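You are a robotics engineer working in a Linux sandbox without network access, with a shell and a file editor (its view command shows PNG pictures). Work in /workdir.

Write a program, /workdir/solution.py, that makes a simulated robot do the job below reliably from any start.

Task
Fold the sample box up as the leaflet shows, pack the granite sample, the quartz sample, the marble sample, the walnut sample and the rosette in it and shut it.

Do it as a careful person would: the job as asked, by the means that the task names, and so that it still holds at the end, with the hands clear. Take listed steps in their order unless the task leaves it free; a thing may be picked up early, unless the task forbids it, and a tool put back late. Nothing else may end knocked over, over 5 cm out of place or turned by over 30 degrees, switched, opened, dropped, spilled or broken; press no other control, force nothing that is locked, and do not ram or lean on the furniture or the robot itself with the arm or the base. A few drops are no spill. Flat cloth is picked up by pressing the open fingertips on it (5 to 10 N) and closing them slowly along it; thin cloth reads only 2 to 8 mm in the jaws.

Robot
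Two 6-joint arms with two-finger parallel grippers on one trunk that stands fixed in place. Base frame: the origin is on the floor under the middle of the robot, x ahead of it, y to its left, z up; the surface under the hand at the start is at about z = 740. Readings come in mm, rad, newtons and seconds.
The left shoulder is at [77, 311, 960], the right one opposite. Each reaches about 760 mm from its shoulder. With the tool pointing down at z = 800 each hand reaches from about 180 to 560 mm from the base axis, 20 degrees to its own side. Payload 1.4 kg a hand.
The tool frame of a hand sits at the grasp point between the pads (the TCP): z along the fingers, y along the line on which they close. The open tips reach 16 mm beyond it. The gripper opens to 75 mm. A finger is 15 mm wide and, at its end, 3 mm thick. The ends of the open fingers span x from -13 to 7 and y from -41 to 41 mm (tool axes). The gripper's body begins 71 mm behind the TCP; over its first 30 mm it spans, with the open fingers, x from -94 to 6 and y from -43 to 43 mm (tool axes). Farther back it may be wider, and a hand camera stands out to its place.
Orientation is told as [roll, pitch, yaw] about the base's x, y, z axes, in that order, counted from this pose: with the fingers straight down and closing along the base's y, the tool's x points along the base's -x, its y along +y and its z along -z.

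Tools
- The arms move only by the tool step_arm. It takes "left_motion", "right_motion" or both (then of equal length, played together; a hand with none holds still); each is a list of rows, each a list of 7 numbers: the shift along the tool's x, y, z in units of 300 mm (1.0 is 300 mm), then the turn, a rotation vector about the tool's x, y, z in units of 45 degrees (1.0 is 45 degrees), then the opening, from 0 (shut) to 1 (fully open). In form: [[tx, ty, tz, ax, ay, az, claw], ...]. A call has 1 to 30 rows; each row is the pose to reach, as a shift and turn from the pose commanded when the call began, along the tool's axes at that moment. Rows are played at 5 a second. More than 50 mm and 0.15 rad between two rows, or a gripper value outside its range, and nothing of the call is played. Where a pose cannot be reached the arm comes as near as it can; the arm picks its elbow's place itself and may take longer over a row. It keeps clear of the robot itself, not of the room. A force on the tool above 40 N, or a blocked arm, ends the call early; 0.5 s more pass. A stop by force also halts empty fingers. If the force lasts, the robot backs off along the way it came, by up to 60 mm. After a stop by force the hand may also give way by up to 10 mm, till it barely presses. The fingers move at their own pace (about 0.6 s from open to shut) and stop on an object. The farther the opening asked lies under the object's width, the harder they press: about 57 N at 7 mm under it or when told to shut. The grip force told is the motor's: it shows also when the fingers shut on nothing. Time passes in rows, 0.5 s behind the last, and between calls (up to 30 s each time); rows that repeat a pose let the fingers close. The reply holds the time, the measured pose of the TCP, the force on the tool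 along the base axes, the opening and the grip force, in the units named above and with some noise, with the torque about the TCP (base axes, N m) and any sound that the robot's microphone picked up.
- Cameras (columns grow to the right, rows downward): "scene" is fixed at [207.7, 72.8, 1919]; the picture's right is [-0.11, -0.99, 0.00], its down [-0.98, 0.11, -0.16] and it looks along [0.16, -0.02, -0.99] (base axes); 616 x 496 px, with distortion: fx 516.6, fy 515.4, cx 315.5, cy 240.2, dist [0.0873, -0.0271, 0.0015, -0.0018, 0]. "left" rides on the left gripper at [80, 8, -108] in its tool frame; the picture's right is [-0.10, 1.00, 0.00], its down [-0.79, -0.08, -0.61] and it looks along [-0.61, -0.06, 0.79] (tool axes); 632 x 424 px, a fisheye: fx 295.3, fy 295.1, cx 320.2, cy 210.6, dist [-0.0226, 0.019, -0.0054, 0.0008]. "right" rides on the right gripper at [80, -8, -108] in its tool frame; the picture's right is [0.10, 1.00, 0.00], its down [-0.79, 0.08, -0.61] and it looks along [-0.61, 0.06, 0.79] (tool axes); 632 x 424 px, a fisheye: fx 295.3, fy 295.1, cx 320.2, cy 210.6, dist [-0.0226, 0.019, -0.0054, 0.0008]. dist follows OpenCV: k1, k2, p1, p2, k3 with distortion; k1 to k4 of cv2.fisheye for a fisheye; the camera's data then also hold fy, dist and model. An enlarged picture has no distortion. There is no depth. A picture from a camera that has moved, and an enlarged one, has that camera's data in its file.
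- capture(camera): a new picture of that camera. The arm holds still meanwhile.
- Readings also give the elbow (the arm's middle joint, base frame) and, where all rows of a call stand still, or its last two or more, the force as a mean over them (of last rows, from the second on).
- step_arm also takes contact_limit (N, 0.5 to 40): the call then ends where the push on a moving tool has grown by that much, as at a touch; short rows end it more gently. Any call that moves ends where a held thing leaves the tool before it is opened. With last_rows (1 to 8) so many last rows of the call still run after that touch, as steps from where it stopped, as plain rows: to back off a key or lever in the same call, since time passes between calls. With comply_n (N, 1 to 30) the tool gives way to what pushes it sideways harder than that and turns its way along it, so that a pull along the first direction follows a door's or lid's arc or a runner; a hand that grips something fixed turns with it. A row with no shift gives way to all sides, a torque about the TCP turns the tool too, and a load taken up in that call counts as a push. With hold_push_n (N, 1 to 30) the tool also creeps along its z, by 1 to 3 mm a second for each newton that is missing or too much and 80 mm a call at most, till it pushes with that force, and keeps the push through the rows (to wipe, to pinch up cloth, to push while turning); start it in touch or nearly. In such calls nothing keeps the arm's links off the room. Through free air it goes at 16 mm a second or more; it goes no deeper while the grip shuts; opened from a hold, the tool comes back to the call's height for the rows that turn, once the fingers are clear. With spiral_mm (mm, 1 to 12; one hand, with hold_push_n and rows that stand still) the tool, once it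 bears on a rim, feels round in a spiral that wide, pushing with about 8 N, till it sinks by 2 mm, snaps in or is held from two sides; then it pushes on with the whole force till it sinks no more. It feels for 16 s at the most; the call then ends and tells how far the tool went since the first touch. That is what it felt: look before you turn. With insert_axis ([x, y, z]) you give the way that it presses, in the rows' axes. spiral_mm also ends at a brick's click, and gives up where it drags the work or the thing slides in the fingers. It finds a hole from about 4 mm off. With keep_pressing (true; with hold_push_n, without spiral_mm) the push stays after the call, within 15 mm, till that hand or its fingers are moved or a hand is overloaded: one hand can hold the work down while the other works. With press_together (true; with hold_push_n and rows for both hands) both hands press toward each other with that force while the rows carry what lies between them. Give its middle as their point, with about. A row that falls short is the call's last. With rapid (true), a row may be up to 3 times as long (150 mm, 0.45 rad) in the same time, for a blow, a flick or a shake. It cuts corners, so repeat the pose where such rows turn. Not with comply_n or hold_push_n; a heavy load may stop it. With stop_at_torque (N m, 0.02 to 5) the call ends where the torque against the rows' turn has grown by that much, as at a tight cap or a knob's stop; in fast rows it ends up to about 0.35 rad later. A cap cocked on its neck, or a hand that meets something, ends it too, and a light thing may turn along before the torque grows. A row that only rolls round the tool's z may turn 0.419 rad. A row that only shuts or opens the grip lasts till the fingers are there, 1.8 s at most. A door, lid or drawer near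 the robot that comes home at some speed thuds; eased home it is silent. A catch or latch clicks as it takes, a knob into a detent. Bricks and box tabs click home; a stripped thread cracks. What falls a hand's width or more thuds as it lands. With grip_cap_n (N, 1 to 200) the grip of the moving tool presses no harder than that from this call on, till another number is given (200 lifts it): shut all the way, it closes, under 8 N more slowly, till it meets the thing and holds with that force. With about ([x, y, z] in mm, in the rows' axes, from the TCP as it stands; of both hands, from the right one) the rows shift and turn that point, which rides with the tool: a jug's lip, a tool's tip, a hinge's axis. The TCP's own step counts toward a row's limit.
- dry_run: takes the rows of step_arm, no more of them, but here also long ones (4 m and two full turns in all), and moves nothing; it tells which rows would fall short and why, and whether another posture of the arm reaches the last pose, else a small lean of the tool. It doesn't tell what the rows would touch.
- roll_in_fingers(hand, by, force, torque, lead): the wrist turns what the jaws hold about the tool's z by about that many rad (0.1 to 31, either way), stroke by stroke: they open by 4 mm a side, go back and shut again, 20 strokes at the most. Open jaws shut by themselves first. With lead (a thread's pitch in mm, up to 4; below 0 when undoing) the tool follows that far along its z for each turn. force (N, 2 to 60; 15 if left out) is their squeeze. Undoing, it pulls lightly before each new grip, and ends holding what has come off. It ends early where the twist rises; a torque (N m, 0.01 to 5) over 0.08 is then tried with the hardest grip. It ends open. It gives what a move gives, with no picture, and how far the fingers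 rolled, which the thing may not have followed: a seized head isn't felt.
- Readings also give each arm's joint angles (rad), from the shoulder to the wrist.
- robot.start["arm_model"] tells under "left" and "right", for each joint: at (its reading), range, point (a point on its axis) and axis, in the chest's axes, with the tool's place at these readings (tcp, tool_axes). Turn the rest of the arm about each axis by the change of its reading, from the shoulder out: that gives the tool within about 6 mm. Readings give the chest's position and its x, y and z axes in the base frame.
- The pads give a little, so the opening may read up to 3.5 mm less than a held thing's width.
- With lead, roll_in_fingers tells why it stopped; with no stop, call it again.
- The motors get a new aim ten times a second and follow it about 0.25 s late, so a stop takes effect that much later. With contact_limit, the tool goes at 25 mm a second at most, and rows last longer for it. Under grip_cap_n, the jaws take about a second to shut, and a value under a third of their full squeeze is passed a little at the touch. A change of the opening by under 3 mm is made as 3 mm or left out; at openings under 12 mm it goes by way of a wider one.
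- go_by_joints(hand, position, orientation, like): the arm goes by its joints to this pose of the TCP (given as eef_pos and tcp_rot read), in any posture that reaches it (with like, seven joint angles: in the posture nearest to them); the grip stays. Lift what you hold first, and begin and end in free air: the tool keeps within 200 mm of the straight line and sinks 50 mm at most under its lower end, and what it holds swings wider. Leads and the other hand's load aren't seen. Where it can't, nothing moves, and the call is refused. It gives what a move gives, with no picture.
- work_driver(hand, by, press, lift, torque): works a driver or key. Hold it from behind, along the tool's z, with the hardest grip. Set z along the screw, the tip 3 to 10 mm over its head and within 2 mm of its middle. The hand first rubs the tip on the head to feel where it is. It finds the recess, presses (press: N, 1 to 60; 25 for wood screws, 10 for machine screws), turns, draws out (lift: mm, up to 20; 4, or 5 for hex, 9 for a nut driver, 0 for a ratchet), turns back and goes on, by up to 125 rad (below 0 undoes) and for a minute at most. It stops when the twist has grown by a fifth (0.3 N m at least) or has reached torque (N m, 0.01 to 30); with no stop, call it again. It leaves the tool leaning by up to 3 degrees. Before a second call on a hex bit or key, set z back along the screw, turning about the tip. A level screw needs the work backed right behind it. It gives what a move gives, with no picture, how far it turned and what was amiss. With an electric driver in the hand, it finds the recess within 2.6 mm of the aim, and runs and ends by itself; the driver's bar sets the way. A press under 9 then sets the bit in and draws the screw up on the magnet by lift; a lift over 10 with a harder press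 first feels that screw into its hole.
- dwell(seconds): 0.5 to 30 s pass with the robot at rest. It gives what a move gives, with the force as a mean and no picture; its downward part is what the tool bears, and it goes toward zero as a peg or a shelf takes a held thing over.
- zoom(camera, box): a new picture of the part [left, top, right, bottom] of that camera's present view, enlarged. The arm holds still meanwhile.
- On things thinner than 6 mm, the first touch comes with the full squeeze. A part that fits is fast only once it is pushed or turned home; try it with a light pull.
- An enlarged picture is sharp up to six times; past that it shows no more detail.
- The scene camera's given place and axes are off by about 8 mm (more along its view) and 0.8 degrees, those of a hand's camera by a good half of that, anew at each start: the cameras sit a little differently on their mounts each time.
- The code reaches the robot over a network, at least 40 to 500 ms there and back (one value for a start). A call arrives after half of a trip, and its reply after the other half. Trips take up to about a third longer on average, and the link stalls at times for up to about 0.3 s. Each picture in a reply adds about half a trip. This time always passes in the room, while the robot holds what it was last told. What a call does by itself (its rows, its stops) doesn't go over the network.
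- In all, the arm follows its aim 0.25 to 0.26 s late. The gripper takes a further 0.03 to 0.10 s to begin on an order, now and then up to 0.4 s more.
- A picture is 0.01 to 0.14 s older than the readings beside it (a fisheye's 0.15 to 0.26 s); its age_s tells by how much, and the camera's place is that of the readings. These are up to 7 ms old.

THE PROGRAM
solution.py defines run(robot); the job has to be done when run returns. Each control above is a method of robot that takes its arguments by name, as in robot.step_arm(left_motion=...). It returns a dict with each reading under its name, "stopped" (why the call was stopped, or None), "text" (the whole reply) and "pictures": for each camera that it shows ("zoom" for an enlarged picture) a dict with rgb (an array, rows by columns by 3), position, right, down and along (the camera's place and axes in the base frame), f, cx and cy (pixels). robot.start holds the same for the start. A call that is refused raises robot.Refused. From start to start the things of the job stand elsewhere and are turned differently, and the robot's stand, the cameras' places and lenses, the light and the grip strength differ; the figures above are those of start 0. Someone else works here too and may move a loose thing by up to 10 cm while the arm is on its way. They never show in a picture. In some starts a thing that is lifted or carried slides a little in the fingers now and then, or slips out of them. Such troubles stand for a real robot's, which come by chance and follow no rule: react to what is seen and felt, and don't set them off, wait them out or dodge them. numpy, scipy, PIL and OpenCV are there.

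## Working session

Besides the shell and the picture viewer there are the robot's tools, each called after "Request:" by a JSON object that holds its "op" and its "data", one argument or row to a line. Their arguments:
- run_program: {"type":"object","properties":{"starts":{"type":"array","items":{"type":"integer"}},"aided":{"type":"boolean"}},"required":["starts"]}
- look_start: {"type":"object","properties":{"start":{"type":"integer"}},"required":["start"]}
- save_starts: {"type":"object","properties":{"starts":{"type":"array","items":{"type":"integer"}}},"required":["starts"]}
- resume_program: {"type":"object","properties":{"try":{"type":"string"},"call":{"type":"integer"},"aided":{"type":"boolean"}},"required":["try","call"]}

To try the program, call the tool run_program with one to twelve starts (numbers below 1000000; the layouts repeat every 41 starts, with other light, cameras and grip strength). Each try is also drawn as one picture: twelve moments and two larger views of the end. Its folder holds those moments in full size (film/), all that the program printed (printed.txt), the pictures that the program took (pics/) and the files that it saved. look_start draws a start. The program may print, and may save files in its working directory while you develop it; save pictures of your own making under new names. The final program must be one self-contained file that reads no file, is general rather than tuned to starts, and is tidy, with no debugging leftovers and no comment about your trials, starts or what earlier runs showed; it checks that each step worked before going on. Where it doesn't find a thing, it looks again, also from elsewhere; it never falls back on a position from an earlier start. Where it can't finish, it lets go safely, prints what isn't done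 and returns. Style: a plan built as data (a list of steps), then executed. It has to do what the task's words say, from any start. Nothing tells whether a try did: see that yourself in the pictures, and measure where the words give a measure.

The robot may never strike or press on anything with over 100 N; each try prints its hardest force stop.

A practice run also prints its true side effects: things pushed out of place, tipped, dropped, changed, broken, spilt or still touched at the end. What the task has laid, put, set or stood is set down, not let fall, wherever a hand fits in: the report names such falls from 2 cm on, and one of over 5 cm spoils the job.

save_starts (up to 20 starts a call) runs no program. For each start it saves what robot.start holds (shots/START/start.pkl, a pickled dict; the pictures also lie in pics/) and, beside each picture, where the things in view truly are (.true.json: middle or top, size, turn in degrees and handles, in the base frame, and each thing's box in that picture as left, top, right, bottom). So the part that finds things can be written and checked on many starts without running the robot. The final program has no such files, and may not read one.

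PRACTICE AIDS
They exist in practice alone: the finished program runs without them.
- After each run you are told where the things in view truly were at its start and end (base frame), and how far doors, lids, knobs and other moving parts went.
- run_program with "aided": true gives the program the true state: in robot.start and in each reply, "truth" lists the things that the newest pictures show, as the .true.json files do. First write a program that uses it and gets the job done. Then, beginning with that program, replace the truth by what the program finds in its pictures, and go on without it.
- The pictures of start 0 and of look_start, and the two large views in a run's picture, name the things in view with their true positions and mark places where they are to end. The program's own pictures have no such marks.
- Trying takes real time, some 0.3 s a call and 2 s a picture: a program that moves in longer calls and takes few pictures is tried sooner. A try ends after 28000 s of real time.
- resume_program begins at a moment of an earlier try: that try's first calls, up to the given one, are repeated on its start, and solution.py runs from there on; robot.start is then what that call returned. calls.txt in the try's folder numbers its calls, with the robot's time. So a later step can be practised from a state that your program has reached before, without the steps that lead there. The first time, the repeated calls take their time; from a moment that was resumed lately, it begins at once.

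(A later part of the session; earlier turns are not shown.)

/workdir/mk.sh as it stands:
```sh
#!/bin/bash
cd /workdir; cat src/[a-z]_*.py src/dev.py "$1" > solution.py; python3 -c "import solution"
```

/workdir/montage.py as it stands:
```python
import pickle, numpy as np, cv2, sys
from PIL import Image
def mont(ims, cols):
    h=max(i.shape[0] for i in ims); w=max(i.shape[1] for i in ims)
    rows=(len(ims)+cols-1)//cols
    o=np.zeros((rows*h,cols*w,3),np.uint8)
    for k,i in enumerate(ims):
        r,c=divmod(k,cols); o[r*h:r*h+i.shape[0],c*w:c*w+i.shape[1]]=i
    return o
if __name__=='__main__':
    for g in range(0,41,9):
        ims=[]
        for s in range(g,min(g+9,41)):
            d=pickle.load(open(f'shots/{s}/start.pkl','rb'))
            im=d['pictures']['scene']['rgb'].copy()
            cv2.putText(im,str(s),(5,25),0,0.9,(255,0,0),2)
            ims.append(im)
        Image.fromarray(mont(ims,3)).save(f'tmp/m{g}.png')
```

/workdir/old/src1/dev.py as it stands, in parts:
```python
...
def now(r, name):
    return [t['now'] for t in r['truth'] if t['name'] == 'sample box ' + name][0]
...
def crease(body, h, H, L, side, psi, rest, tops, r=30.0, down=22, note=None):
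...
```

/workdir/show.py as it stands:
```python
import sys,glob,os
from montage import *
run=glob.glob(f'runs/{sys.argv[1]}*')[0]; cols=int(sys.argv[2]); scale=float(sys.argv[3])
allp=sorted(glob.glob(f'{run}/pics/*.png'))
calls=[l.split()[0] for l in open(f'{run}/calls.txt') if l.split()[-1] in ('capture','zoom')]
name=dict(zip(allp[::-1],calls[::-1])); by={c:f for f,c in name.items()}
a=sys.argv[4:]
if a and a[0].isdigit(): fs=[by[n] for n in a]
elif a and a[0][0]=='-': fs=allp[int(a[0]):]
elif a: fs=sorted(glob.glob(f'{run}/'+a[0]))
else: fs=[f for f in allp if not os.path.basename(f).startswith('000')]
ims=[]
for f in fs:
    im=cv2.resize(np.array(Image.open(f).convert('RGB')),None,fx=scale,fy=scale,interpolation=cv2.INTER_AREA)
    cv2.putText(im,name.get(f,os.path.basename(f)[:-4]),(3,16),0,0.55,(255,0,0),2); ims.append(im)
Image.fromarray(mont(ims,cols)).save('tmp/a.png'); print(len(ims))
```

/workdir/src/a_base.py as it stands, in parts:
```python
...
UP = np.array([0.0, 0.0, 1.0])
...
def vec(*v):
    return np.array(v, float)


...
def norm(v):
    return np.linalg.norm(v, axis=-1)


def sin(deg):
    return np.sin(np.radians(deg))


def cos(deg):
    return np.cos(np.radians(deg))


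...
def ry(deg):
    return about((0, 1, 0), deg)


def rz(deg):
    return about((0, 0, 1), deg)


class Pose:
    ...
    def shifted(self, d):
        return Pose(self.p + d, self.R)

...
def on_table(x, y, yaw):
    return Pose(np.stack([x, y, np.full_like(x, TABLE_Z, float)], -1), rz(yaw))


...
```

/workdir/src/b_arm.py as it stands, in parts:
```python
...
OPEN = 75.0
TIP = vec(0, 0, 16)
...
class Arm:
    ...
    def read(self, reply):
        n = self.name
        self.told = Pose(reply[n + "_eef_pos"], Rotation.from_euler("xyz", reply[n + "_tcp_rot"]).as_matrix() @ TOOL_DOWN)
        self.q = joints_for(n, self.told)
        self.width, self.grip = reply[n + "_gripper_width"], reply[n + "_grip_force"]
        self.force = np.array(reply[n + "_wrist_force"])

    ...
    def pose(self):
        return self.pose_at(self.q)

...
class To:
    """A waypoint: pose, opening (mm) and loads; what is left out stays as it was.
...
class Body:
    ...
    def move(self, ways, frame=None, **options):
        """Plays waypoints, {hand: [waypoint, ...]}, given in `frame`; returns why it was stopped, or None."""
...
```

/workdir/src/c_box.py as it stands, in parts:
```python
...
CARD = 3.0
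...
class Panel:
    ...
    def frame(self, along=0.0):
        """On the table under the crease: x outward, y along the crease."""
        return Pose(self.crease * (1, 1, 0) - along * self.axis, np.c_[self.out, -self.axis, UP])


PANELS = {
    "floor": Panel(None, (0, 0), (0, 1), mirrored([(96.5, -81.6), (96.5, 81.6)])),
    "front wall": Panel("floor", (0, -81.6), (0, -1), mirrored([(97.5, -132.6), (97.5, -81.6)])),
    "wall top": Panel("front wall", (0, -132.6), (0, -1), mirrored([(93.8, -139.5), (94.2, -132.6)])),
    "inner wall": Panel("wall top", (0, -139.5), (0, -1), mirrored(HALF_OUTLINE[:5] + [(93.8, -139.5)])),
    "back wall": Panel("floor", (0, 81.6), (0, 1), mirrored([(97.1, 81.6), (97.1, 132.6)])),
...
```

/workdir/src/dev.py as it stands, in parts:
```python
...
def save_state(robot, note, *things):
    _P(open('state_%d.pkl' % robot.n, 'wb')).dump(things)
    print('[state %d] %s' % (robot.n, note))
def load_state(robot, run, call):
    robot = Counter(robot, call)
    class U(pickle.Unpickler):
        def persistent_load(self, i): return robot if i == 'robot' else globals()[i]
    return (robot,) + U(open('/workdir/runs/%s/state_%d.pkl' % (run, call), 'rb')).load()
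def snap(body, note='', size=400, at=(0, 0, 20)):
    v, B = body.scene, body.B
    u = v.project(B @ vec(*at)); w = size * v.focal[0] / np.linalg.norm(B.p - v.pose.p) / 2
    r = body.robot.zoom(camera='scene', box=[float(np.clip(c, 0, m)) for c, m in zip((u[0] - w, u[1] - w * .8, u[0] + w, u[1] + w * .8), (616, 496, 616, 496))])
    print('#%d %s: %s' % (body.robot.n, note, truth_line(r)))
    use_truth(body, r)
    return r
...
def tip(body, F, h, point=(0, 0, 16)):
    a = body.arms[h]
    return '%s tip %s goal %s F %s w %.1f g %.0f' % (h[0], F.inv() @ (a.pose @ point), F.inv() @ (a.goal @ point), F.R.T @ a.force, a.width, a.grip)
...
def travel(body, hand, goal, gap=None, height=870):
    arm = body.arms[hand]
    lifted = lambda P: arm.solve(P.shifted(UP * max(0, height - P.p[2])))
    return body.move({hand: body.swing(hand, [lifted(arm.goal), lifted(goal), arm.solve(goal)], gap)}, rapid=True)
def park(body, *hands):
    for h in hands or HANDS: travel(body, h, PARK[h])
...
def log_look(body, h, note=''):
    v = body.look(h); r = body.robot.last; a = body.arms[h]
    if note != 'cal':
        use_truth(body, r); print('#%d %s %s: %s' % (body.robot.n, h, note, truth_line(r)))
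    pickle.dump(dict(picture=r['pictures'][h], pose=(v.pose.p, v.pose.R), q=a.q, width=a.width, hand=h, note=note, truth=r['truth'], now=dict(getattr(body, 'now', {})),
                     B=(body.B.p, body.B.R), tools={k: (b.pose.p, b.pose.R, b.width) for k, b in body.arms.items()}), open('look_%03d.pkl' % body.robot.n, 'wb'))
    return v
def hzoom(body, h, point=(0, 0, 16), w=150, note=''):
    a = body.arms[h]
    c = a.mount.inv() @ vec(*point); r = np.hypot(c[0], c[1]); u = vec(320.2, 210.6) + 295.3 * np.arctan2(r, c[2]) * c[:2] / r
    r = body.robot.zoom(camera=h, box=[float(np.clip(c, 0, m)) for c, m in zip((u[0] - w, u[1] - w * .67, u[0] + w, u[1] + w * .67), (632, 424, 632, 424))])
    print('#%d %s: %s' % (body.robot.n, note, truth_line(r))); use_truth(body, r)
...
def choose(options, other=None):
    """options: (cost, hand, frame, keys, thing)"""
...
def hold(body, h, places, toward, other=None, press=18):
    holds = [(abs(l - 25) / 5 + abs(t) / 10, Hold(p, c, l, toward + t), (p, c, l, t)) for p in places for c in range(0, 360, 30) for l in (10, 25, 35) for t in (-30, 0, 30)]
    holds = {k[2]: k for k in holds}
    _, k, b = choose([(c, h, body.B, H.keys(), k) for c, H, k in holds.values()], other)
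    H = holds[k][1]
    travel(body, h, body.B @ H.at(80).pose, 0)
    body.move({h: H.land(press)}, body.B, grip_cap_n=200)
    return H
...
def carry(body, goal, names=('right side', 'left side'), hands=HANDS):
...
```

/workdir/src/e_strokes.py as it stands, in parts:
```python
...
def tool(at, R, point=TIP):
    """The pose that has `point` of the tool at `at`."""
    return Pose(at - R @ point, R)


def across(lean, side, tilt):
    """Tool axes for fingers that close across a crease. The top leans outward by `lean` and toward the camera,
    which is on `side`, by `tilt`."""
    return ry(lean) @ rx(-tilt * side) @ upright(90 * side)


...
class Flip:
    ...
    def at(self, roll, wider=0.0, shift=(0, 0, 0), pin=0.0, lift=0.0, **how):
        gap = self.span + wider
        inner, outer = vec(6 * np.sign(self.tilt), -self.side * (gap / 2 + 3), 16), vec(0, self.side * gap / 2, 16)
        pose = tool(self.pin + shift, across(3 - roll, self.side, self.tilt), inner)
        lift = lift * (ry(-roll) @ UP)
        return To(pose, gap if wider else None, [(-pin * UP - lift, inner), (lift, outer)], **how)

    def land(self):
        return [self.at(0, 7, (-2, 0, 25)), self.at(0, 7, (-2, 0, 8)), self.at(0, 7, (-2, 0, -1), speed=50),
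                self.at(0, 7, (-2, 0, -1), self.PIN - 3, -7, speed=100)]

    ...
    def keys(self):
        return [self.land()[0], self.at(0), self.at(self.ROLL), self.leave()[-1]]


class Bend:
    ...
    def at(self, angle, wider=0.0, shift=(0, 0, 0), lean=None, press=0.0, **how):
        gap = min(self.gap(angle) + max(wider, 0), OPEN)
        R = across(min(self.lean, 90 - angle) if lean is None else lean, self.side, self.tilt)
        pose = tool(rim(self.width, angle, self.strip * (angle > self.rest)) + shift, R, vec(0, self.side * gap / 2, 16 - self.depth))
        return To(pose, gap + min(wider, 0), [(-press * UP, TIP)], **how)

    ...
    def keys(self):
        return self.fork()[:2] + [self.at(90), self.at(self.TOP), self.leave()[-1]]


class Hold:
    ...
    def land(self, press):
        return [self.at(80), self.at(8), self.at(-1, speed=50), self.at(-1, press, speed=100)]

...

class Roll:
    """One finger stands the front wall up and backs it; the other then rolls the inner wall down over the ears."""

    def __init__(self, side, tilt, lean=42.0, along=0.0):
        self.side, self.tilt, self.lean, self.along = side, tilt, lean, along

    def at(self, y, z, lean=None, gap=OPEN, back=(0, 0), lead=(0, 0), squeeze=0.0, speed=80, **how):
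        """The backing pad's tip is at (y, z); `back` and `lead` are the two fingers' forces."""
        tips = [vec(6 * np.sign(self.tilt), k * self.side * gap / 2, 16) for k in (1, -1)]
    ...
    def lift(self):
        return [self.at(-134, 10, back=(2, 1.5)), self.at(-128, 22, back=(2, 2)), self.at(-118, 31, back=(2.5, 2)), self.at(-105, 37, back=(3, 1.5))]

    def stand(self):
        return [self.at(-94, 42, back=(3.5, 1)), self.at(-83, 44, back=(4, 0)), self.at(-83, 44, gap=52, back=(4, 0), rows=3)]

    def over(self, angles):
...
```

View /workdir/tmp/a.png

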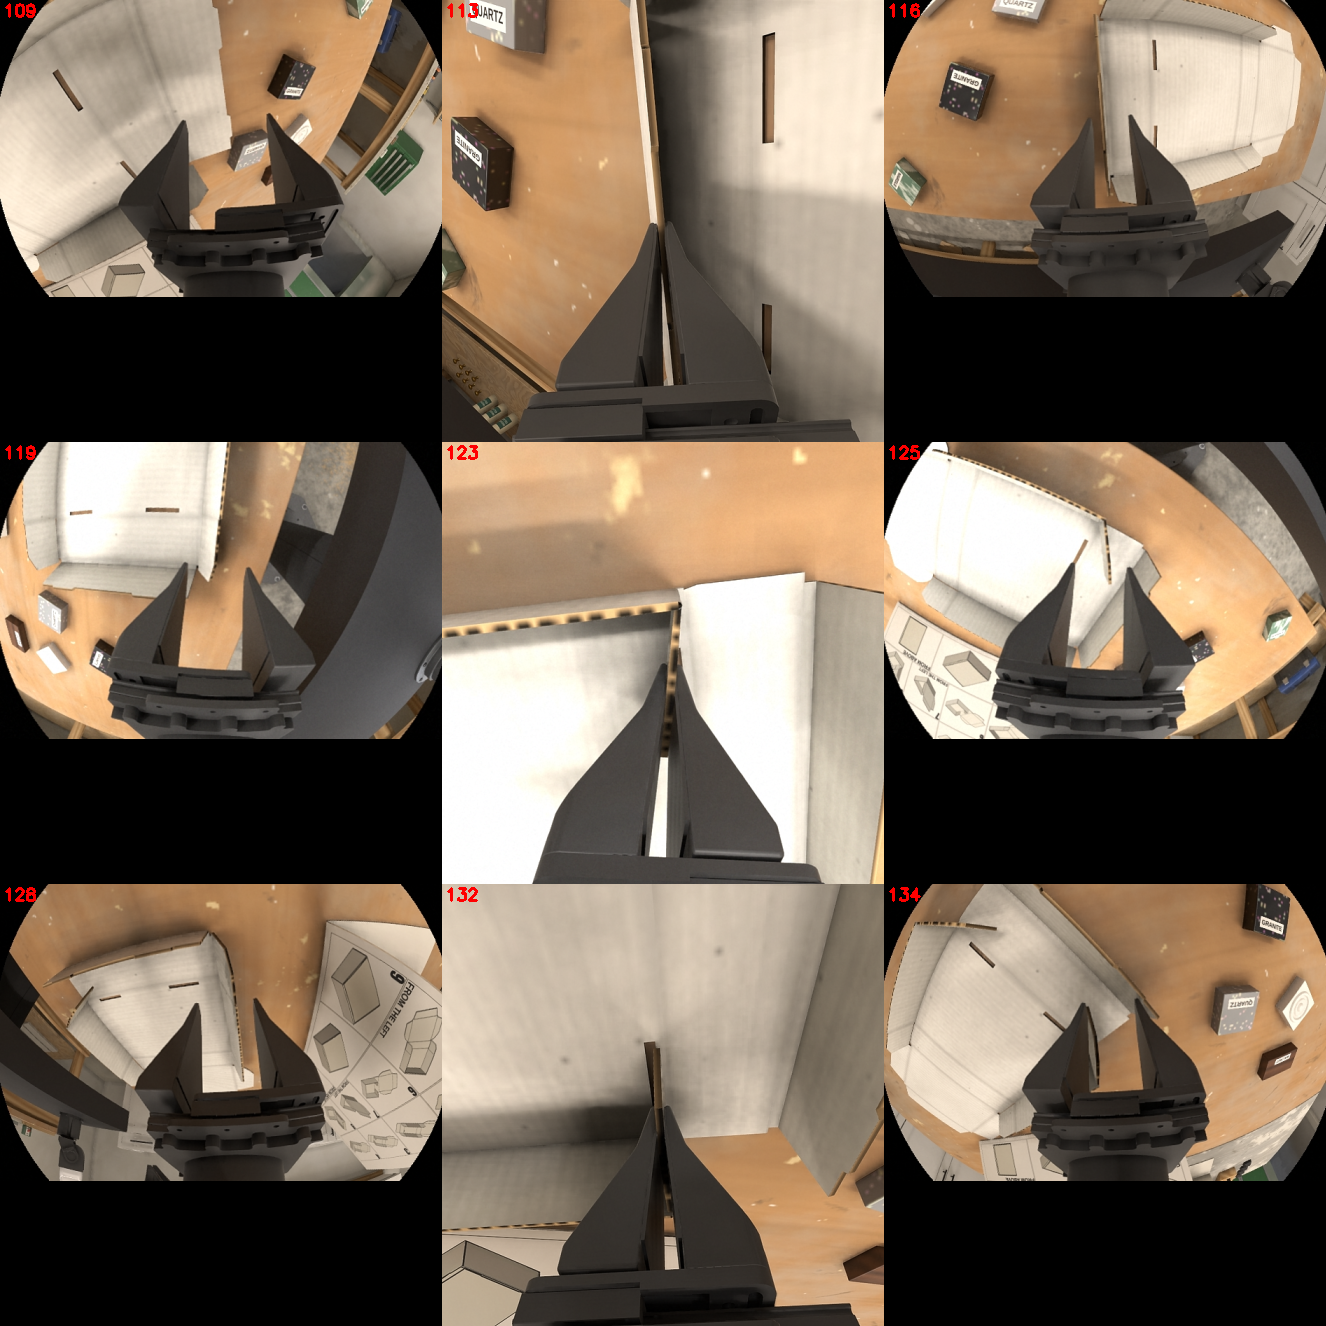

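```bash
cd /workdir && cat > exp/e12.py <<'EOF'
def run(robot):
    robot, body = load_state(robot, '035_start39', 134)
    carry(body, on_table(370, -70, 195))
    park(body)
    snap(body, 'carried')
    save_state(robot, 'carried', body)
    h, (s, t), b = choose([(abs(t) / 3, 'left', body.B, Roll(s, t).keys(), (s, t)) for s in (1, -1) for t in (-15, 0, 15)])
    f = Roll(s, t)
    H = hold(body, 'right', [(x, y) for x in (-40, 0, 40) for y in (20, 40)], 90, other=b)
    log_look(body, 'right', 'holding')
    B = body.B
    travel(body, h, B @ f.land()[0].pose.shifted(30 * UP), 75)
    body.move({h: f.land()}, B, grip_cap_n=200)
    print(tip(body, B, h)); snap(body, 'landed')
    save_state(robot, 'landed', body)
    for name, way in (('lift', f.lift()), ('stand', f.stand()), ('100', f.over((70, 85, 100))), ('130', f.over((115, 130))), ('160', f.over((145, 160))), ('180', f.over((170, 180)))):
        body.move({h: way}, B)
        print(tip(body, B, h)); snap(body, name, 300, (0, -80, 30))
        hzoom(body, h, w=200)
        save_state(robot, name, body)
EOF
./mk.sh exp/e12.py
```

```text
(no output)
```

Request:
{"op": "resume_program", "data": {
  "try": "035_start39",
  "call": 134,
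  "aided": true
}}

```text
start 39: the program ran to its end; ended at 364 s after 31 calls; force stops 0; side effects: sample box is still touched; sample box front is still touched; sample box inner is still touched; picture: runs/036_start39/film.png
truly, at the start (base frame, mm): sample box middle [420.0, -113.0, 741.0], turned -165.0 degrees; granite sample middle [377.0, 186.0, 750.0], turned 70.0 degrees; sample box inside top [420.0, -114.0, 743.0], turned -165.0 degrees; quartz sample middle [477.0, 130.0, 750.0], turned -102.0 degrees; marble sample middle [259.0, 308.0, 750.0], turned 135.0 degrees; walnut sample middle [607.0, 226.0, 749.0], turned -94.0 degrees; rosette middle [506.0, 245.0, 750.0], turned -142.0 degrees; sample box right front ear middle [275.0, -39.0, 741.0], turned to -0.0 degrees (shut 90.0, open 0.0); sample box inner wall middle [378.0, 47.0, 741.0], turned to -0.0 degrees (shut 90.0, open 0.0); sample box right side middle [301.0, -143.0, 741.0], turned to 0.0 degrees (shut 90.0, open 0.0); sample box front wall middle [393.0, -9.0, 741.0], turned to -0.0 degrees (shut 90.0, open 0.0); sample box wall top middle [386.0, 19.0, 741.0], turned to -0.0 degrees (shut 90.0, open 0.0); sample box left front ear middle [511.0, 22.0, 741.0], turned to -0.0 degrees (shut 90.0, open 0.0); sample box right back ear middle [328.0, -246.0, 741.0], turned to 0.0 degrees (shut 90.0, open 0.0); sample box back wall middle [447.0, -216.0, 741.0], turned to -0.0 degrees (shut 90.0, open 0.0); sample box left side middle [538.0, -82.0, 741.0], turned to 0.0 degrees (shut 90.0, open 0.0)
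truly, at the end (base frame, mm): sample box middle [378.0, -92.0, 741.0], turned -161.0 degrees; granite sample middle [377.0, 186.0, 750.0], turned 70.0 degrees; sample box inside top [378.0, -93.0, 743.0], turned -161.0 degrees; quartz sample middle [477.0, 130.0, 750.0], turned -102.0 degrees; marble sample middle [259.0, 308.0, 750.0], turned 135.0 degrees; walnut sample middle [607.0, 226.0, 749.0], turned -94.0 degrees; rosette middle [506.0, 245.0, 750.0], turned -142.0 degrees; sample box inner wall middle [335.0, 34.0, 773.0], turned to 91.3 degrees (shut 90.0, open 0.0); sample box wall top middle [334.0, 37.0, 748.0], turned to 6.4 degrees (shut 90.0, open 0.0); sample box front wall middle [343.0, 10.0, 744.0], turned to 6.0 degrees (shut 90.0, open 0.0); sample box back wall middle [412.0, -193.0, 742.0], turned to 0.0 degrees (shut 90.0, open 0.0); sample box left side middle [479.0, -57.0, 765.0], turned to 66.0 degrees (shut 90.0, open 0.0); sample box left front ear middle [428.0, 28.0, 774.0], turned to 49.1 degrees (shut 90.0, open 0.0); sample box right front ear middle [270.0, -28.0, 773.0], turned to 55.5 degrees (shut 90.0, open 0.0); sample box left back ear middle [514.0, -158.0, 764.0], turned to -1.5 degrees (shut 90.0, open 0.0); sample box right side middle [279.0, -125.0, 766.0], turned to 71.7 degrees (shut 90.0, open 0.0)
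truly, parts that move: sample box right front ear turns from 90 (shut) to 0 (open) degrees: -0 at the start, -0 to 101.6 on the way, 55.5 at the end; sample box inner wall turns from 90 (shut) to 0 (open) degrees: -0 at the start, -0 to 128.1 on the way, 91.3 at the end; sample box right side turns from 90 (shut) to 0 (open) degrees: 0 at the start, 0 to 89.2 on the way, 71.7 at the end; sample box front wall turns from 90 (shut) to 0 (open) degrees: -0 at the start, -0.4 to 25.6 on the way, 6 at the end; sample box wall top turns from 90 (shut) to 0 (open) degrees: -0 at the start, -1 to 7.7 on the way, 6.4 at the end; sample box left front ear turns from 90 (shut) to 0 (open) degrees: -0 at the start, -0 to 90.3 on the way, 49.1 at the end; sample box right back ear turns from 90 (shut) to 0 (open) degrees: 0 at the start, 0 to 0 on the way, 0 at the end; sample box back wall turns from 90 (shut) to 0 (open) degrees: -0 at the start, -0.1 to 0.1 on the way, 0 at the end
chose right ('right side', 0, 1, 0, 0) room 31
#138 right carried: box [375, -73, 742] y-166 t0 RS=72 RFE=56 WT=-1 IW=64 LS=72 LFE=49
  box [372.6 -68.8 740. ] -165.51289798787502 wanted [370. -70. 740.] -165.00000000000003
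#141 carried: box [375, -73, 742] y-166 t0 RS=72 IW=64
[state 141] carried
chose left (1, 0) room 35
chose right ((-40, 40), 330, 25, 0) room 27
#144 right holding: box [375, -73, 741] y-166 t0 LS=67 LBE=-2 RS=72 LFE=49 RFE=56
l tip [  -1.7 -110.    27.1] goal [   0.1 -107.2   27.6] F [ 1.5 -4.7  0.7] w 75.0 g 0
#147 landed: box [375, -74, 741] y-166 t0 IW=65 FW=1 LS=67 LFE=49 RFE=56 LBE=-2 RS=72
[state 147] landed
l tip [  3.1 -96.5  47.8] goal [  0.1 -77.2  62. ] F [  3.4 -10.4   0.2] w 75.0 g 0
#149 lift: box [375, -79, 741] y-164 t0 IW=65 WT=1 FW=24 LS=67 LFE=49 RFE=56 LBE=-2 RS=72
#150 : box [375, -79, 741] y-164 t0 IW=65 WT=1 FW=25 LS=67 LFE=49 RFE=56 LBE=-2 RS=72
[state 150] lift
l tip [  8.9 -91.3  41.7] goal [  0.  -63.7  61.3] F [ 0.2 -8.1  2.9] w 53.0 g 4
#152 stand: box [377, -91, 741] y-161 t0 IW=65 WT=1 FW=26 LS=66 LFE=49 RFE=56 LBE=-2 RS=72
#153 : box [377, -91, 741] y-161 t0 IW=65 WT=1 FW=26 LS=66 LFE=49 RFE=56 LBE=-2 RS=72
[state 153] stand
l tip [ 10.7 -94.1  24.4] goal [  0.1 -62.9  44.7] F [ 3.2 -8.9  0.8] w 44.6 g 3
#155 100: box [377, -92, 741] y-161 t0 IW=66 WT=1 FW=19 LS=66 LFE=49 RFE=56 LBE=-2 RS=72
#156 : box [377, -92, 741] y-161 t0 IW=66 WT=1 FW=19 LS=66 LFE=49 RFE=56 LBE=-2 RS=72
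[state 156] 100
l tip [  11.4 -100.2   15.2] goal [  0.1 -65.7  32.8] F [  4.6 -10.8   2.3] w 34.8 g 2
#158 130: box [378, -92, 741] y-161 t0 IW=79 WT=2 FW=16 LS=66 LFE=49 RFE=56 LBE=-2 RS=72
#159 : box [378, -92, 741] y-161 t0 IW=79 WT=2 FW=16 LS=66 LFE=49 RFE=56 LBE=-2 RS=72
[state 159] 130
l tip [  11.3 -108.3   12.4] goal [  0.1 -72.5  22.2] F [-1.1 -2.3  2.1] w 21.4 g 2
#161 160: box [378, -92, 741] y-161 t0 IW=85 WT=4 FW=14 LS=66 LFE=49 RFE=56 LBE=-2 RS=72
#162 : box [378, -92, 741] y-161 t0 IW=85 WT=4 FW=14 LS=66 LFE=49 RFE=56 LBE=-2 RS=72
[state 162] 160
l tip [  11.3 -113.9    8. ] goal [  0.1 -78.2  18.5] F [-1.3  1.1  2.1] w 11.0 g 5
#164 180: box [378, -92, 741] y-161 t0 IW=91 WT=6 FW=6 LS=66 LFE=49 RFE=56 LBE=-2 RS=72
#165 : box [378, -92, 741] y-161 t0 IW=91 WT=6 FW=6 LS=66 LFE=49 RFE=56 LBE=-2 RS=72
[state 165] 180
```

```bash
cd /workdir && python3 show.py 036 3 0.65 144 147 149 150 152 153
```

```text
6
```

View /workdir/tmp/a.png

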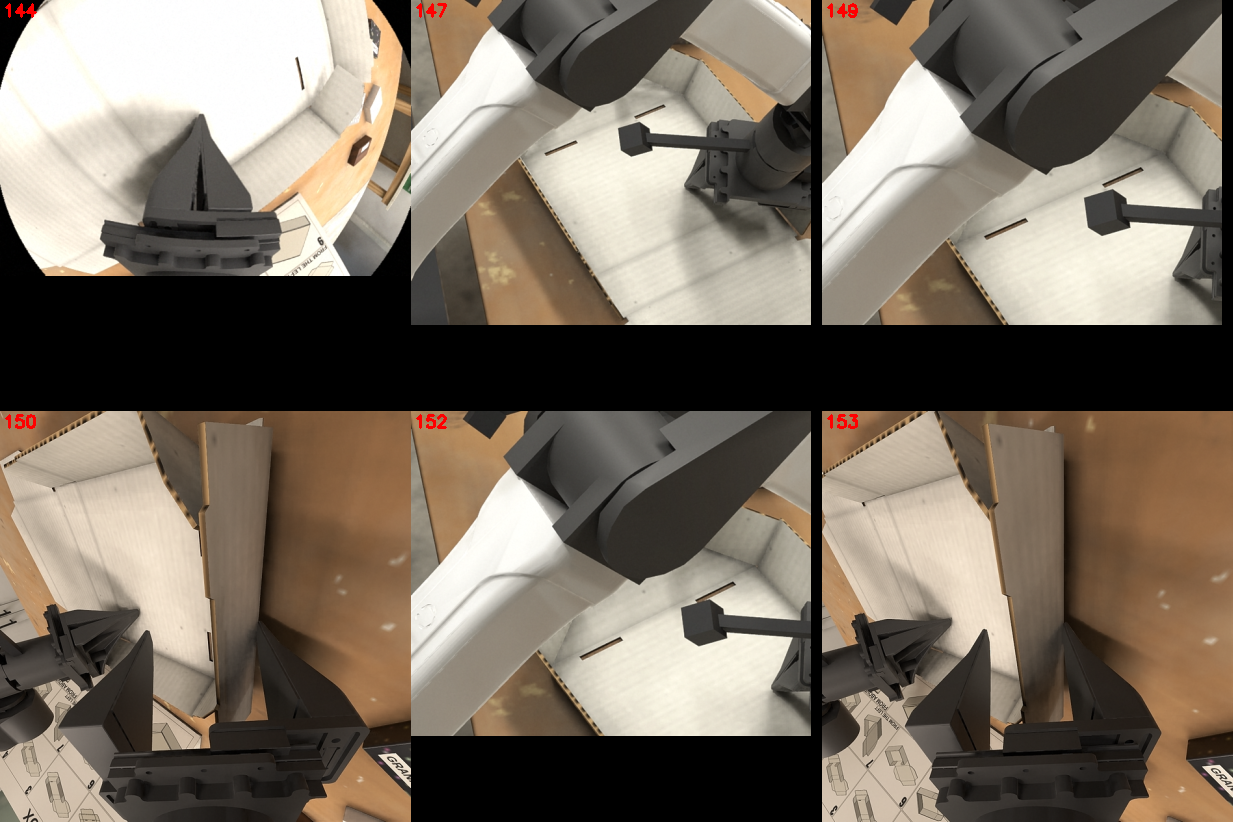

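```bash
cd /workdir && cat > exp/e13.py <<'EOF'
def arc(f, a, r, push=3.0, lift=2.5, depth=0.0):
    o, t = vec(-cos(a), sin(a)), vec(sin(a), cos(a))
    p = vec(-81.6, 1.5) + r * o - 1.0 * t + depth * vec(sin(f.lean), -cos(f.lean))
    return f.at(p[0], max(p[1], 1.5), back=lift * t - push * o)
def run(robot):
    robot, body = load_state(robot, '036_start39', 141)
    h, (s, t), b = choose([(abs(t) / 3, 'left', body.B, Roll(s, t).keys(), (s, t)) for s in (1, -1) for t in (-15, 0, 15)])
    f = Roll(s, t)
    H = hold(body, 'right', [(0, 35)], 90, other=b)
    log_look(body, 'right', 'holding'); print(tip(body, body.B, 'right'))
    B = body.B
    travel(body, h, B @ f.land()[0].pose.shifted(30 * UP), 75)
    body.move({h: f.land()[:3] + [arc(f, 0, 59.5, 3, 0)]}, B, grip_cap_n=200)
    P = lambda: print(tip(body, B, h, (0, s * body.arms[h].width / 2, 16)))
    P(); hzoom(body, h, (0, s * 37, 16), 60)
    save_state(robot, 'landed', body)
    for way in ([(8, 59.5), (16, 59.5)], [(24, 59), (32, 59)], [(40, 58, 1), (48, 57, 1)], [(56, 55, 1), (64, 52, 1)], [(72, 48, 1, 3), (80, 45, 1, 3)], [(90, 43, 0, 4)]):
        body.move({h: [arc(f, *w) for w in way]}, B)
        P(); hzoom(body, h, w=200, note=str(way))
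        save_state(robot, '', body)
EOF
./mk.sh exp/e13.py
```

```text
(no output)
```

Request:
{"op": "resume_program", "data": {
  "try": "036_start39",
  "call": 141,
  "aided": true
}}

```text
start 39: the program ran to its end; ended at 359 s after 18 calls; force stops 0; side effects: sample box is still touched; picture: runs/037_start39/film.png
truly, at the start (base frame, mm): sample box middle [420.0, -113.0, 741.0], turned -165.0 degrees; granite sample middle [377.0, 186.0, 750.0], turned 70.0 degrees; sample box inside top [420.0, -114.0, 743.0], turned -165.0 degrees; quartz sample middle [477.0, 130.0, 750.0], turned -102.0 degrees; marble sample middle [259.0, 308.0, 750.0], turned 135.0 degrees; walnut sample middle [607.0, 226.0, 749.0], turned -94.0 degrees; rosette middle [506.0, 245.0, 750.0], turned -142.0 degrees; sample box right front ear middle [275.0, -39.0, 741.0], turned to -0.0 degrees (shut 90.0, open 0.0); sample box inner wall middle [378.0, 47.0, 741.0], turned to -0.0 degrees (shut 90.0, open 0.0); sample box right side middle [301.0, -143.0, 741.0], turned to 0.0 degrees (shut 90.0, open 0.0); sample box front wall middle [393.0, -9.0, 741.0], turned to -0.0 degrees (shut 90.0, open 0.0); sample box wall top middle [386.0, 19.0, 741.0], turned to -0.0 degrees (shut 90.0, open 0.0); sample box left front ear middle [511.0, 22.0, 741.0], turned to -0.0 degrees (shut 90.0, open 0.0); sample box right back ear middle [328.0, -246.0, 741.0], turned to 0.0 degrees (shut 90.0, open 0.0); sample box back wall middle [447.0, -216.0, 741.0], turned to -0.0 degrees (shut 90.0, open 0.0); sample box left side middle [538.0, -82.0, 741.0], turned to 0.0 degrees (shut 90.0, open 0.0)
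truly, at the end (base frame, mm): sample box middle [375.0, -74.0, 741.0], turned -166.0 degrees; granite sample middle [377.0, 186.0, 750.0], turned 70.0 degrees; sample box inside top [376.0, -75.0, 743.0], turned -166.0 degrees; quartz sample middle [477.0, 130.0, 750.0], turned -102.0 degrees; marble sample middle [259.0, 308.0, 750.0], turned 135.0 degrees; walnut sample middle [607.0, 226.0, 749.0], turned -94.0 degrees; rosette middle [506.0, 245.0, 750.0], turned -142.0 degrees; sample box back wall middle [402.0, -178.0, 742.0], turned to 0.0 degrees (shut 90.0, open 0.0); sample box right side middle [274.0, -99.0, 766.0], turned to 71.5 degrees (shut 90.0, open 0.0); sample box front wall middle [349.0, 30.0, 741.0], turned to -0.0 degrees (shut 90.0, open 0.0); sample box left front ear middle [434.0, 42.0, 773.0], turned to 49.1 degrees (shut 90.0, open 0.0); sample box left side middle [478.0, -48.0, 765.0], turned to 69.2 degrees (shut 90.0, open 0.0); sample box right front ear middle [273.0, -2.0, 773.0], turned to 55.8 degrees (shut 90.0, open 0.0); sample box inner wall middle [339.0, 68.0, 766.0], turned to 74.5 degrees (shut 90.0, open 0.0); sample box right back ear middle [300.0, -203.0, 766.0], turned to 0.0 degrees (shut 90.0, open 0.0); sample box wall top middle [342.0, 58.0, 742.0], turned to 0.4 degrees (shut 90.0, open 0.0)
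truly, parts that move: sample box right front ear turns from 90 (shut) to 0 (open) degrees: -0 at the start, -0 to 67.8 on the way, 55.8 at the end; sample box inner wall turns from 90 (shut) to 0 (open) degrees: -0 at the start, -0 to 117.9 on the way, 74.5 at the end; sample box right side turns from 90 (shut) to 0 (open) degrees: 0 at the start, 0 to 72.1 on the way, 71.5 at the end; sample box front wall turns from 90 (shut) to 0 (open) degrees: -0 at the start, -0.4 to 11.6 on the way, -0 at the end; sample box wall top turns from 90 (shut) to 0 (open) degrees: -0 at the start, -1 to 6.5 on the way, 0.4 at the end; sample box left front ear turns from 90 (shut) to 0 (open) degrees: -0 at the start, -0 to 67.7 on the way, 49.1 at the end; sample box right back ear turns from 90 (shut) to 0 (open) degrees: 0 at the start, 0 to 0 on the way, 0 at the end; sample box back wall turns from 90 (shut) to 0 (open) degrees: -0 at the start, -0 to 0.1 on the way, 0 at the end
chose left (1, 0) room 35
chose right ((0, 35), 330, 25, 0) room 26
#144 right holding: box [375, -73, 741] y-166 t0 RS=72 LS=72 RFE=56 LFE=49 WT=-1
r tip [ 5.2 31.2  0.3] goal [ 3.6 30.1  4.4] F [-0.6 -0.6 17.6] w 0.0 g 42
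l tip [  -3.  -140.     5.1] goal [   0.1 -141.1    1.5] F [-0.9 -3.2  0.4] w 75.0 g 0
#147 : box [375, -74, 741] y-166 t0 IW=69 LFE=49 RFE=56 RS=72 LS=72
[state 147] landed
l tip [  -3.6 -137.7   18.7] goal [   0.1 -139.1   16.9] F [-3.8 -0.6 -6.8] w 75.0 g 0
#149 [(8, 59.5), (16, 59.5)]: box [375, -74, 741] y-166 t0 IW=70 WT=1 FW=12 LFE=49 RFE=56 RS=72 LS=72
[state 149] 
l tip [  -3.2 -129.5   35.3] goal [   0.1 -132.2   31.9] F [ 1.  -3.4 -3.9] w 75.0 g 0
#151 [(24, 59), (32, 59)]: box [375, -74, 741] y-166 t0 IW=101 FW=4 WT=4 LFE=49 RFE=56 RS=72 LS=72
[state 151] 
l tip [  -5.9 -119.2   45.3] goal [   0.1 -120.5   43.2] F [-0.1 -3.2 -0.8] w 75.0 g 0
#153 [(40, 58, 1), (48, 57, 1)]: box [375, -74, 741] y-166 t0 IW=106 FW=8 WT=5 LFE=56 RFE=56 RS=72 LS=70
[state 153] 
l tip [  -4.1 -104.4   47.6] goal [   0.1 -105.3   47.8] F [ 1.5 -5.7 -3.3] w 75.0 g 0
#155 [(56, 55, 1), (64, 52, 1)]: box [375, -74, 741] y-166 t0 IW=118 FW=8 WT=6 LFE=68 RFE=68 RS=72 LS=69
[state 155] 
l tip [ -4.5 -78.2  51.9] goal [  0.1 -90.5  45.6] F [ 0.6 -2.7 -1.5] w 75.0 g 0
#157 [(72, 48, 1, 3), (80, 45, 1, 3)]: box [375, -74, 741] y-166 t0 LFE=49 IW=74 RS=72 RFE=56 LS=69
[state 157] 
l tip [ -6.4 -65.   56. ] goal [  0.1 -82.7  44.5] F [ 1.5 -1.3  0. ] w 75.0 g 0
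#159 [(90, 43, 0, 4)]: box [375, -74, 741] y-166 t0 RS=72 LFE=49 LS=69 RFE=56 IW=74
[state 159]
```

```bash
cd /workdir && python3 - <<'EOF'
import re
s=open('src/e_strokes.py').read()
i=s.index('class Roll:')
s=s[:i]+'''class Raise:
    """Pinches the standing inner wall and lifts the front wall by it; in the frame of the front wall's crease."""

    TOP, DEPTH = 75.0, 22.0

    def __init__(self, side, tilt, rest=72.0, most=105.0):
        self.side, self.tilt, self.rest, self.most = side, tilt, rest, most

    def at(self, angle, gap=0.0, out=0.0, lift=0.0, **how):
        slope = min(self.rest + angle, np.interp(angle, (0, self.TOP), (self.rest + 15, self.most)))
        place = vec(0, 0, CARD / 2) + ry(-angle) @ vec(57.9, 0, 0) + ry(-slope) @ vec(49.1 - self.DEPTH + out, 0, 0)
        return To(tool(place, across(90 - slope, self.side, self.tilt)), gap, [(ry(-angle) @ UP * lift, TIP)], **how)

    def fork(self):
        return [self.at(0, 36, 55), self.at(0, 36, speed=100), self.at(0, 3, rows=3)]

    def lift(self):
        return [self.at(0)] + [self.at(a, lift=2.5, speed=100) for a in np.linspace(0, self.TOP, 9)[1:]] + [self.at(self.TOP, lift=2.5, rows=10)]

    def leave(self):
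        return [self.at(60), self.at(42), self.at(42, 40, rows=3), self.at(42, 40, 45)]

    def keys(self):
        return self.fork()[:2] + [self.at(35), self.at(self.TOP)] + self.leave()[-1:]


class Roll:
    """One finger stands the front wall up and backs it; the other then rolls the inner wall down over the ears."""

    def __init__(self, side, tilt, rest=40.0, lean=42.0, along=0.0):
        self.side, self.tilt, self.rest, self.lean, self.along = side, tilt, rest, lean, along

    def at(self, y, z, lean=None, gap=OPEN, back=(0, 0), lead=(0, 0), squeeze=0.0, speed=80, **how):
        """The backing pad's tip is at (y, z); `back` and `lead` are the two fingers' forces."""
        tips = [vec(6 * np.sign(self.tilt), k * self.side * gap / 2, 16) for k in (1, -1)]
        R = rz(-90) @ across(self.lean if lean is None else lean, self.side, self.tilt)
        return To(tool(vec(self.along, y, z), R, tips[0]), gap - squeeze, [(vec(0, *f), tip) for f, tip in zip((back, lead), tips)], speed, **how)

    def behind(self, angle, clear=0.0, out=0.0, push=0.0, **how):
        along, normal = vec(-cos(angle), sin(angle)), vec(sin(angle), cos(angle))
        return self.at(*(vec(-81.6, 1.5) + (42 + out) * along - (1.5 + clear) * normal), back=push * normal, **how)

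    def land(self):
        return [self.behind(self.rest, 5, 75), self.behind(self.rest, 14, 25, speed=150), self.behind(self.rest, 12)]

    def stand(self):
        return [self.behind(a, push=np.interp(a - self.rest, (0, 25), (0, 4))) for a in np.linspace(self.rest, 90, 6)] + [self.behind(90, push=4, gap=56, rows=3)]

    def over(self, angles):
        way = []
        for a in angles:
            top = np.interp(a, (72, 180), (0, 60))
            tip = vec(-81.6, 52.5) + 6.9 * vec(sin(top), cos(top)) + 34 * vec(sin(a), cos(a)) + 1.5 * vec(-cos(a), sin(a))
            low = min(np.interp(a, (70, 120, 150), (43, 35, 30)), tip[1])
            d = tip - (-83, low)
            press = np.interp(a, (70, 110), (0, 5))
            way.append(self.at(-83, low, np.degrees(np.arctan2(d[1], d[0])), norm(d), back=(np.interp(a, (90, 150), (4, 0)), 0), lead=(0, -press)))
        return way

    def keys(self):
        return self.land() + self.stand()[-1:] + self.over((120, 180))
'''
open('src/e_strokes.py','w').write(s)
EOF
cat > exp/e14.py <<'EOF'
def run(robot):
    robot, body = load_state(robot, '036_start39', 141)
    F = body.B @ PANELS['front wall'].frame()
    h, (s, t), b = choose([(abs(t) / 3, 'left', F, Raise(s, t).keys(), (s, t)) for s in (1, -1) for t in (-15, 0, 15)])
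    r = Raise(s, t, body.now['inner wall'])
    H = hold(body, 'right', [(x, y) for x in (-20, 0, 20) for y in (35, 50)], 90, other=b)
    log_look(body, 'right', 'holding'); print(tip(body, body.B, 'right'))
    B = body.B; F = B @ PANELS['front wall'].frame()
    travel(body, h, F @ r.fork()[0].pose, 36)
    body.move({h: r.fork() + r.lift()[:5]}, F, grip_cap_n=200)
    print(tip(body, B, h)); hzoom(body, h, w=200)
    body.move({h: r.lift()[5:]}, F)
    print(tip(body, B, h)); hzoom(body, h, w=200)
    body.move({h: r.leave()}, F)
    log_look(body, h, 'raised')
    save_state(robot, 'raised', body)
    f = Roll(s, t, body.now['front wall']); B = body.B
    P = lambda: print(tip(body, B, h, (0, s * body.arms[h].width / 2, 16)))
    for name, way in (('land', f.land()), ('stand', f.stand()), ('100', f.over((75, 85, 100))), ('130', f.over((115, 130))), ('160', f.over((145, 160))), ('180', f.over((170, 180)))):
        body.move({h: way}, B)
        P(); hzoom(body, h, w=200, note=name)
        save_state(robot, name, body)
EOF
./mk.sh exp/e14.py
```

```text
(no output)
```

Request:
{"op": "resume_program", "data": {
  "try": "036_start39",
  "call": 141,
  "aided": true
}}

```text
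start 39: the program ran to its end; ended at 375 s after 22 calls; force stops 0; side effects: sample box is still touched; sample box front is still touched; sample box roll is still touched; sample box inner is still touched; picture: runs/038_start39/film.png
truly, at the start (base frame, mm): sample box middle [420.0, -113.0, 741.0], turned -165.0 degrees; granite sample middle [377.0, 186.0, 750.0], turned 70.0 degrees; sample box inside top [420.0, -114.0, 743.0], turned -165.0 degrees; quartz sample middle [477.0, 130.0, 750.0], turned -102.0 degrees; marble sample middle [259.0, 308.0, 750.0], turned 135.0 degrees; walnut sample middle [607.0, 226.0, 749.0], turned -94.0 degrees; rosette middle [506.0, 245.0, 750.0], turned -142.0 degrees; sample box right front ear middle [275.0, -39.0, 741.0], turned to -0.0 degrees (shut 90.0, open 0.0); sample box inner wall middle [378.0, 47.0, 741.0], turned to -0.0 degrees (shut 90.0, open 0.0); sample box right side middle [301.0, -143.0, 741.0], turned to 0.0 degrees (shut 90.0, open 0.0); sample box front wall middle [393.0, -9.0, 741.0], turned to -0.0 degrees (shut 90.0, open 0.0); sample box wall top middle [386.0, 19.0, 741.0], turned to -0.0 degrees (shut 90.0, open 0.0); sample box left front ear middle [511.0, 22.0, 741.0], turned to -0.0 degrees (shut 90.0, open 0.0); sample box right back ear middle [328.0, -246.0, 741.0], turned to 0.0 degrees (shut 90.0, open 0.0); sample box back wall middle [447.0, -216.0, 741.0], turned to -0.0 degrees (shut 90.0, open 0.0); sample box left side middle [538.0, -82.0, 741.0], turned to 0.0 degrees (shut 90.0, open 0.0)
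truly, at the end (base frame, mm): sample box middle [376.0, -77.0, 741.0], turned -165.0 degrees; granite sample middle [377.0, 186.0, 750.0], turned 70.0 degrees; sample box inside top [376.0, -78.0, 743.0], turned -165.0 degrees; quartz sample middle [477.0, 130.0, 750.0], turned -102.0 degrees; marble sample middle [259.0, 308.0, 750.0], turned 135.0 degrees; walnut sample middle [607.0, 226.0, 749.0], turned -94.0 degrees; rosette middle [506.0, 245.0, 750.0], turned -142.0 degrees; sample box inner wall middle [361.0, -20.0, 798.0], turned to 101.3 degrees (shut 90.0, open 0.0); sample box wall top middle [354.0, 4.0, 796.0], turned to -8.1 degrees (shut 90.0, open 0.0); sample box front wall middle [355.0, 3.0, 767.0], turned to 88.4 degrees (shut 90.0, open 0.0); sample box back wall middle [403.0, -180.0, 741.0], turned to 0.0 degrees (shut 90.0, open 0.0); sample box left front ear middle [436.0, 3.0, 772.0], turned to 124.8 degrees (shut 90.0, open 0.0); sample box right front ear middle [284.0, -38.0, 772.0], turned to 124.8 degrees (shut 90.0, open 0.0); sample box left side middle [475.0, -50.0, 766.0], turned to 76.6 degrees (shut 90.0, open 0.0); sample box left back ear middle [502.0, -154.0, 766.0], turned to 0.1 degrees (shut 90.0, open 0.0); sample box right side middle [277.0, -103.0, 766.0], turned to 76.6 degrees (shut 90.0, open 0.0)
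truly, parts that move: sample box right front ear turns from 90 (shut) to 0 (open) degrees: -0 at the start, -0 to 126.4 on the way, 124.8 at the end; sample box inner wall turns from 90 (shut) to 0 (open) degrees: -0 at the start, -0 to 101.3 on the way, 101.3 at the end; sample box right side turns from 90 (shut) to 0 (open) degrees: 0 at the start, 0 to 76.8 on the way, 76.6 at the end; sample box front wall turns from 90 (shut) to 0 (open) degrees: -0 at the start, -0 to 89.7 on the way, 88.4 at the end; sample box wall top turns from 90 (shut) to 0 (open) degrees: -0 at the start, -8.5 to 1.3 on the way, -8.1 at the end; sample box left front ear turns from 90 (shut) to 0 (open) degrees: -0 at the start, -0 to 126.4 on the way, 124.8 at the end; sample box right back ear turns from 90 (shut) to 0 (open) degrees: 0 at the start, 0 to 0 on the way, 0 at the end; sample box back wall turns from 90 (shut) to 0 (open) degrees: -0 at the start, -0 to 1.2 on the way, 0 at the end
chose left (1, 0) room 17
chose right ((-20, 50), 330, 25, 0) room 25
#144 right holding: box [375, -73, 741] y-166 t0 LS=72 RS=72 LFE=49 RFE=56
r tip [-14.4  46.1   0.1] goal [-16.3  45.1   4.4] F [-2.2 -0.9 17.6] w 0.0 g 42
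l tip [  -0.3 -128.8   59.4] goal [   0.1 -126.6   63.8] F [ 3.5 -7.7 -2.8] w 2.2 g 54
#147 : box [375, -74, 743] y-166 t1 IW=63 WT=1 BW=1 FW=27 LFE=51 RFE=56 LS=68 RS=72
l tip [ -0.9 -96.7  80. ] goal [  0.  -89.6  83.6] F [ 1.6 -6.4 -2.8] w 2.2 g 54
#149 : box [375, -74, 743] y-166 t1 IW=45 BW=1 FW=62 LFE=73 RFE=74 LS=60 RS=62
#151 left raised: box [375, -74, 741] y-166 t0 IW=62 LS=60 FW=31 LFE=49 RFE=56 RS=62
[state 151] raised
l tip [   0.2 -124.6   10.8] goal [   0.1 -124.6   11.4] F [-0.7 -1.5  1.8] w 75.0 g 0
#153 land: box [375, -74, 741] y-166 t0 IW=62 FW=31 LFE=49 RFE=56 LS=60 RS=62
[state 153] land
l tip [  0.4 -88.1  41.2] goal [  0.1 -83.7  43. ] F [ 1.5 -4.9  2.5] w 57.4 g 9
#155 stand: box [375, -75, 741] y-165 t0 IW=69 WT=-4 FW=78 LFE=87 RFE=86 LS=61 RS=63
[state 155] stand
l tip [  1.5 -90.9  38.3] goal [  0.1 -87.1  36.4] F [ 0.  -5.9  7.8] w 49.4 g 48
#157 100: box [376, -77, 741] y-165 t0 IW=100 WT=-8 FW=71 LFE=95 RFE=95 LS=69 RS=69
[state 157] 100
l tip [  0.8 -82.9  39.7] goal [  0.1 -91.5  32.2] F [ 2.  -4.7  9.4] w 49.4 g 48
#159 130: box [376, -77, 741] y-165 t0 IW=101 WT=-8 FW=84 LFE=117 RFE=117 LS=73 RS=73
[state 159] 130
l tip [ -1.3 -80.6  39.5] goal [  0.1 -98.   25.6] F [-2.6  3.6 10.9] w 49.4 g 48
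#161 160: box [376, -77, 741] y-165 t0 IW=101 WT=-8 FW=90 LFE=126 RFE=126 LS=77 RS=77
[state 161] 160
l tip [ -1.4 -81.7  39.4] goal [   0.1 -103.3   21.9] F [-2.2  4.7 12.2] w 49.3 g 47
#163 180: box [376, -77, 741] y-165 t0 IW=101 WT=-8 FW=88 LFE=125 RFE=125 LS=76 RS=76
[state 163] 180
```

```bash
cd /workdir && python3 show.py 038 3 0.7 147 149 153 155 157 161
```

```text
6
```

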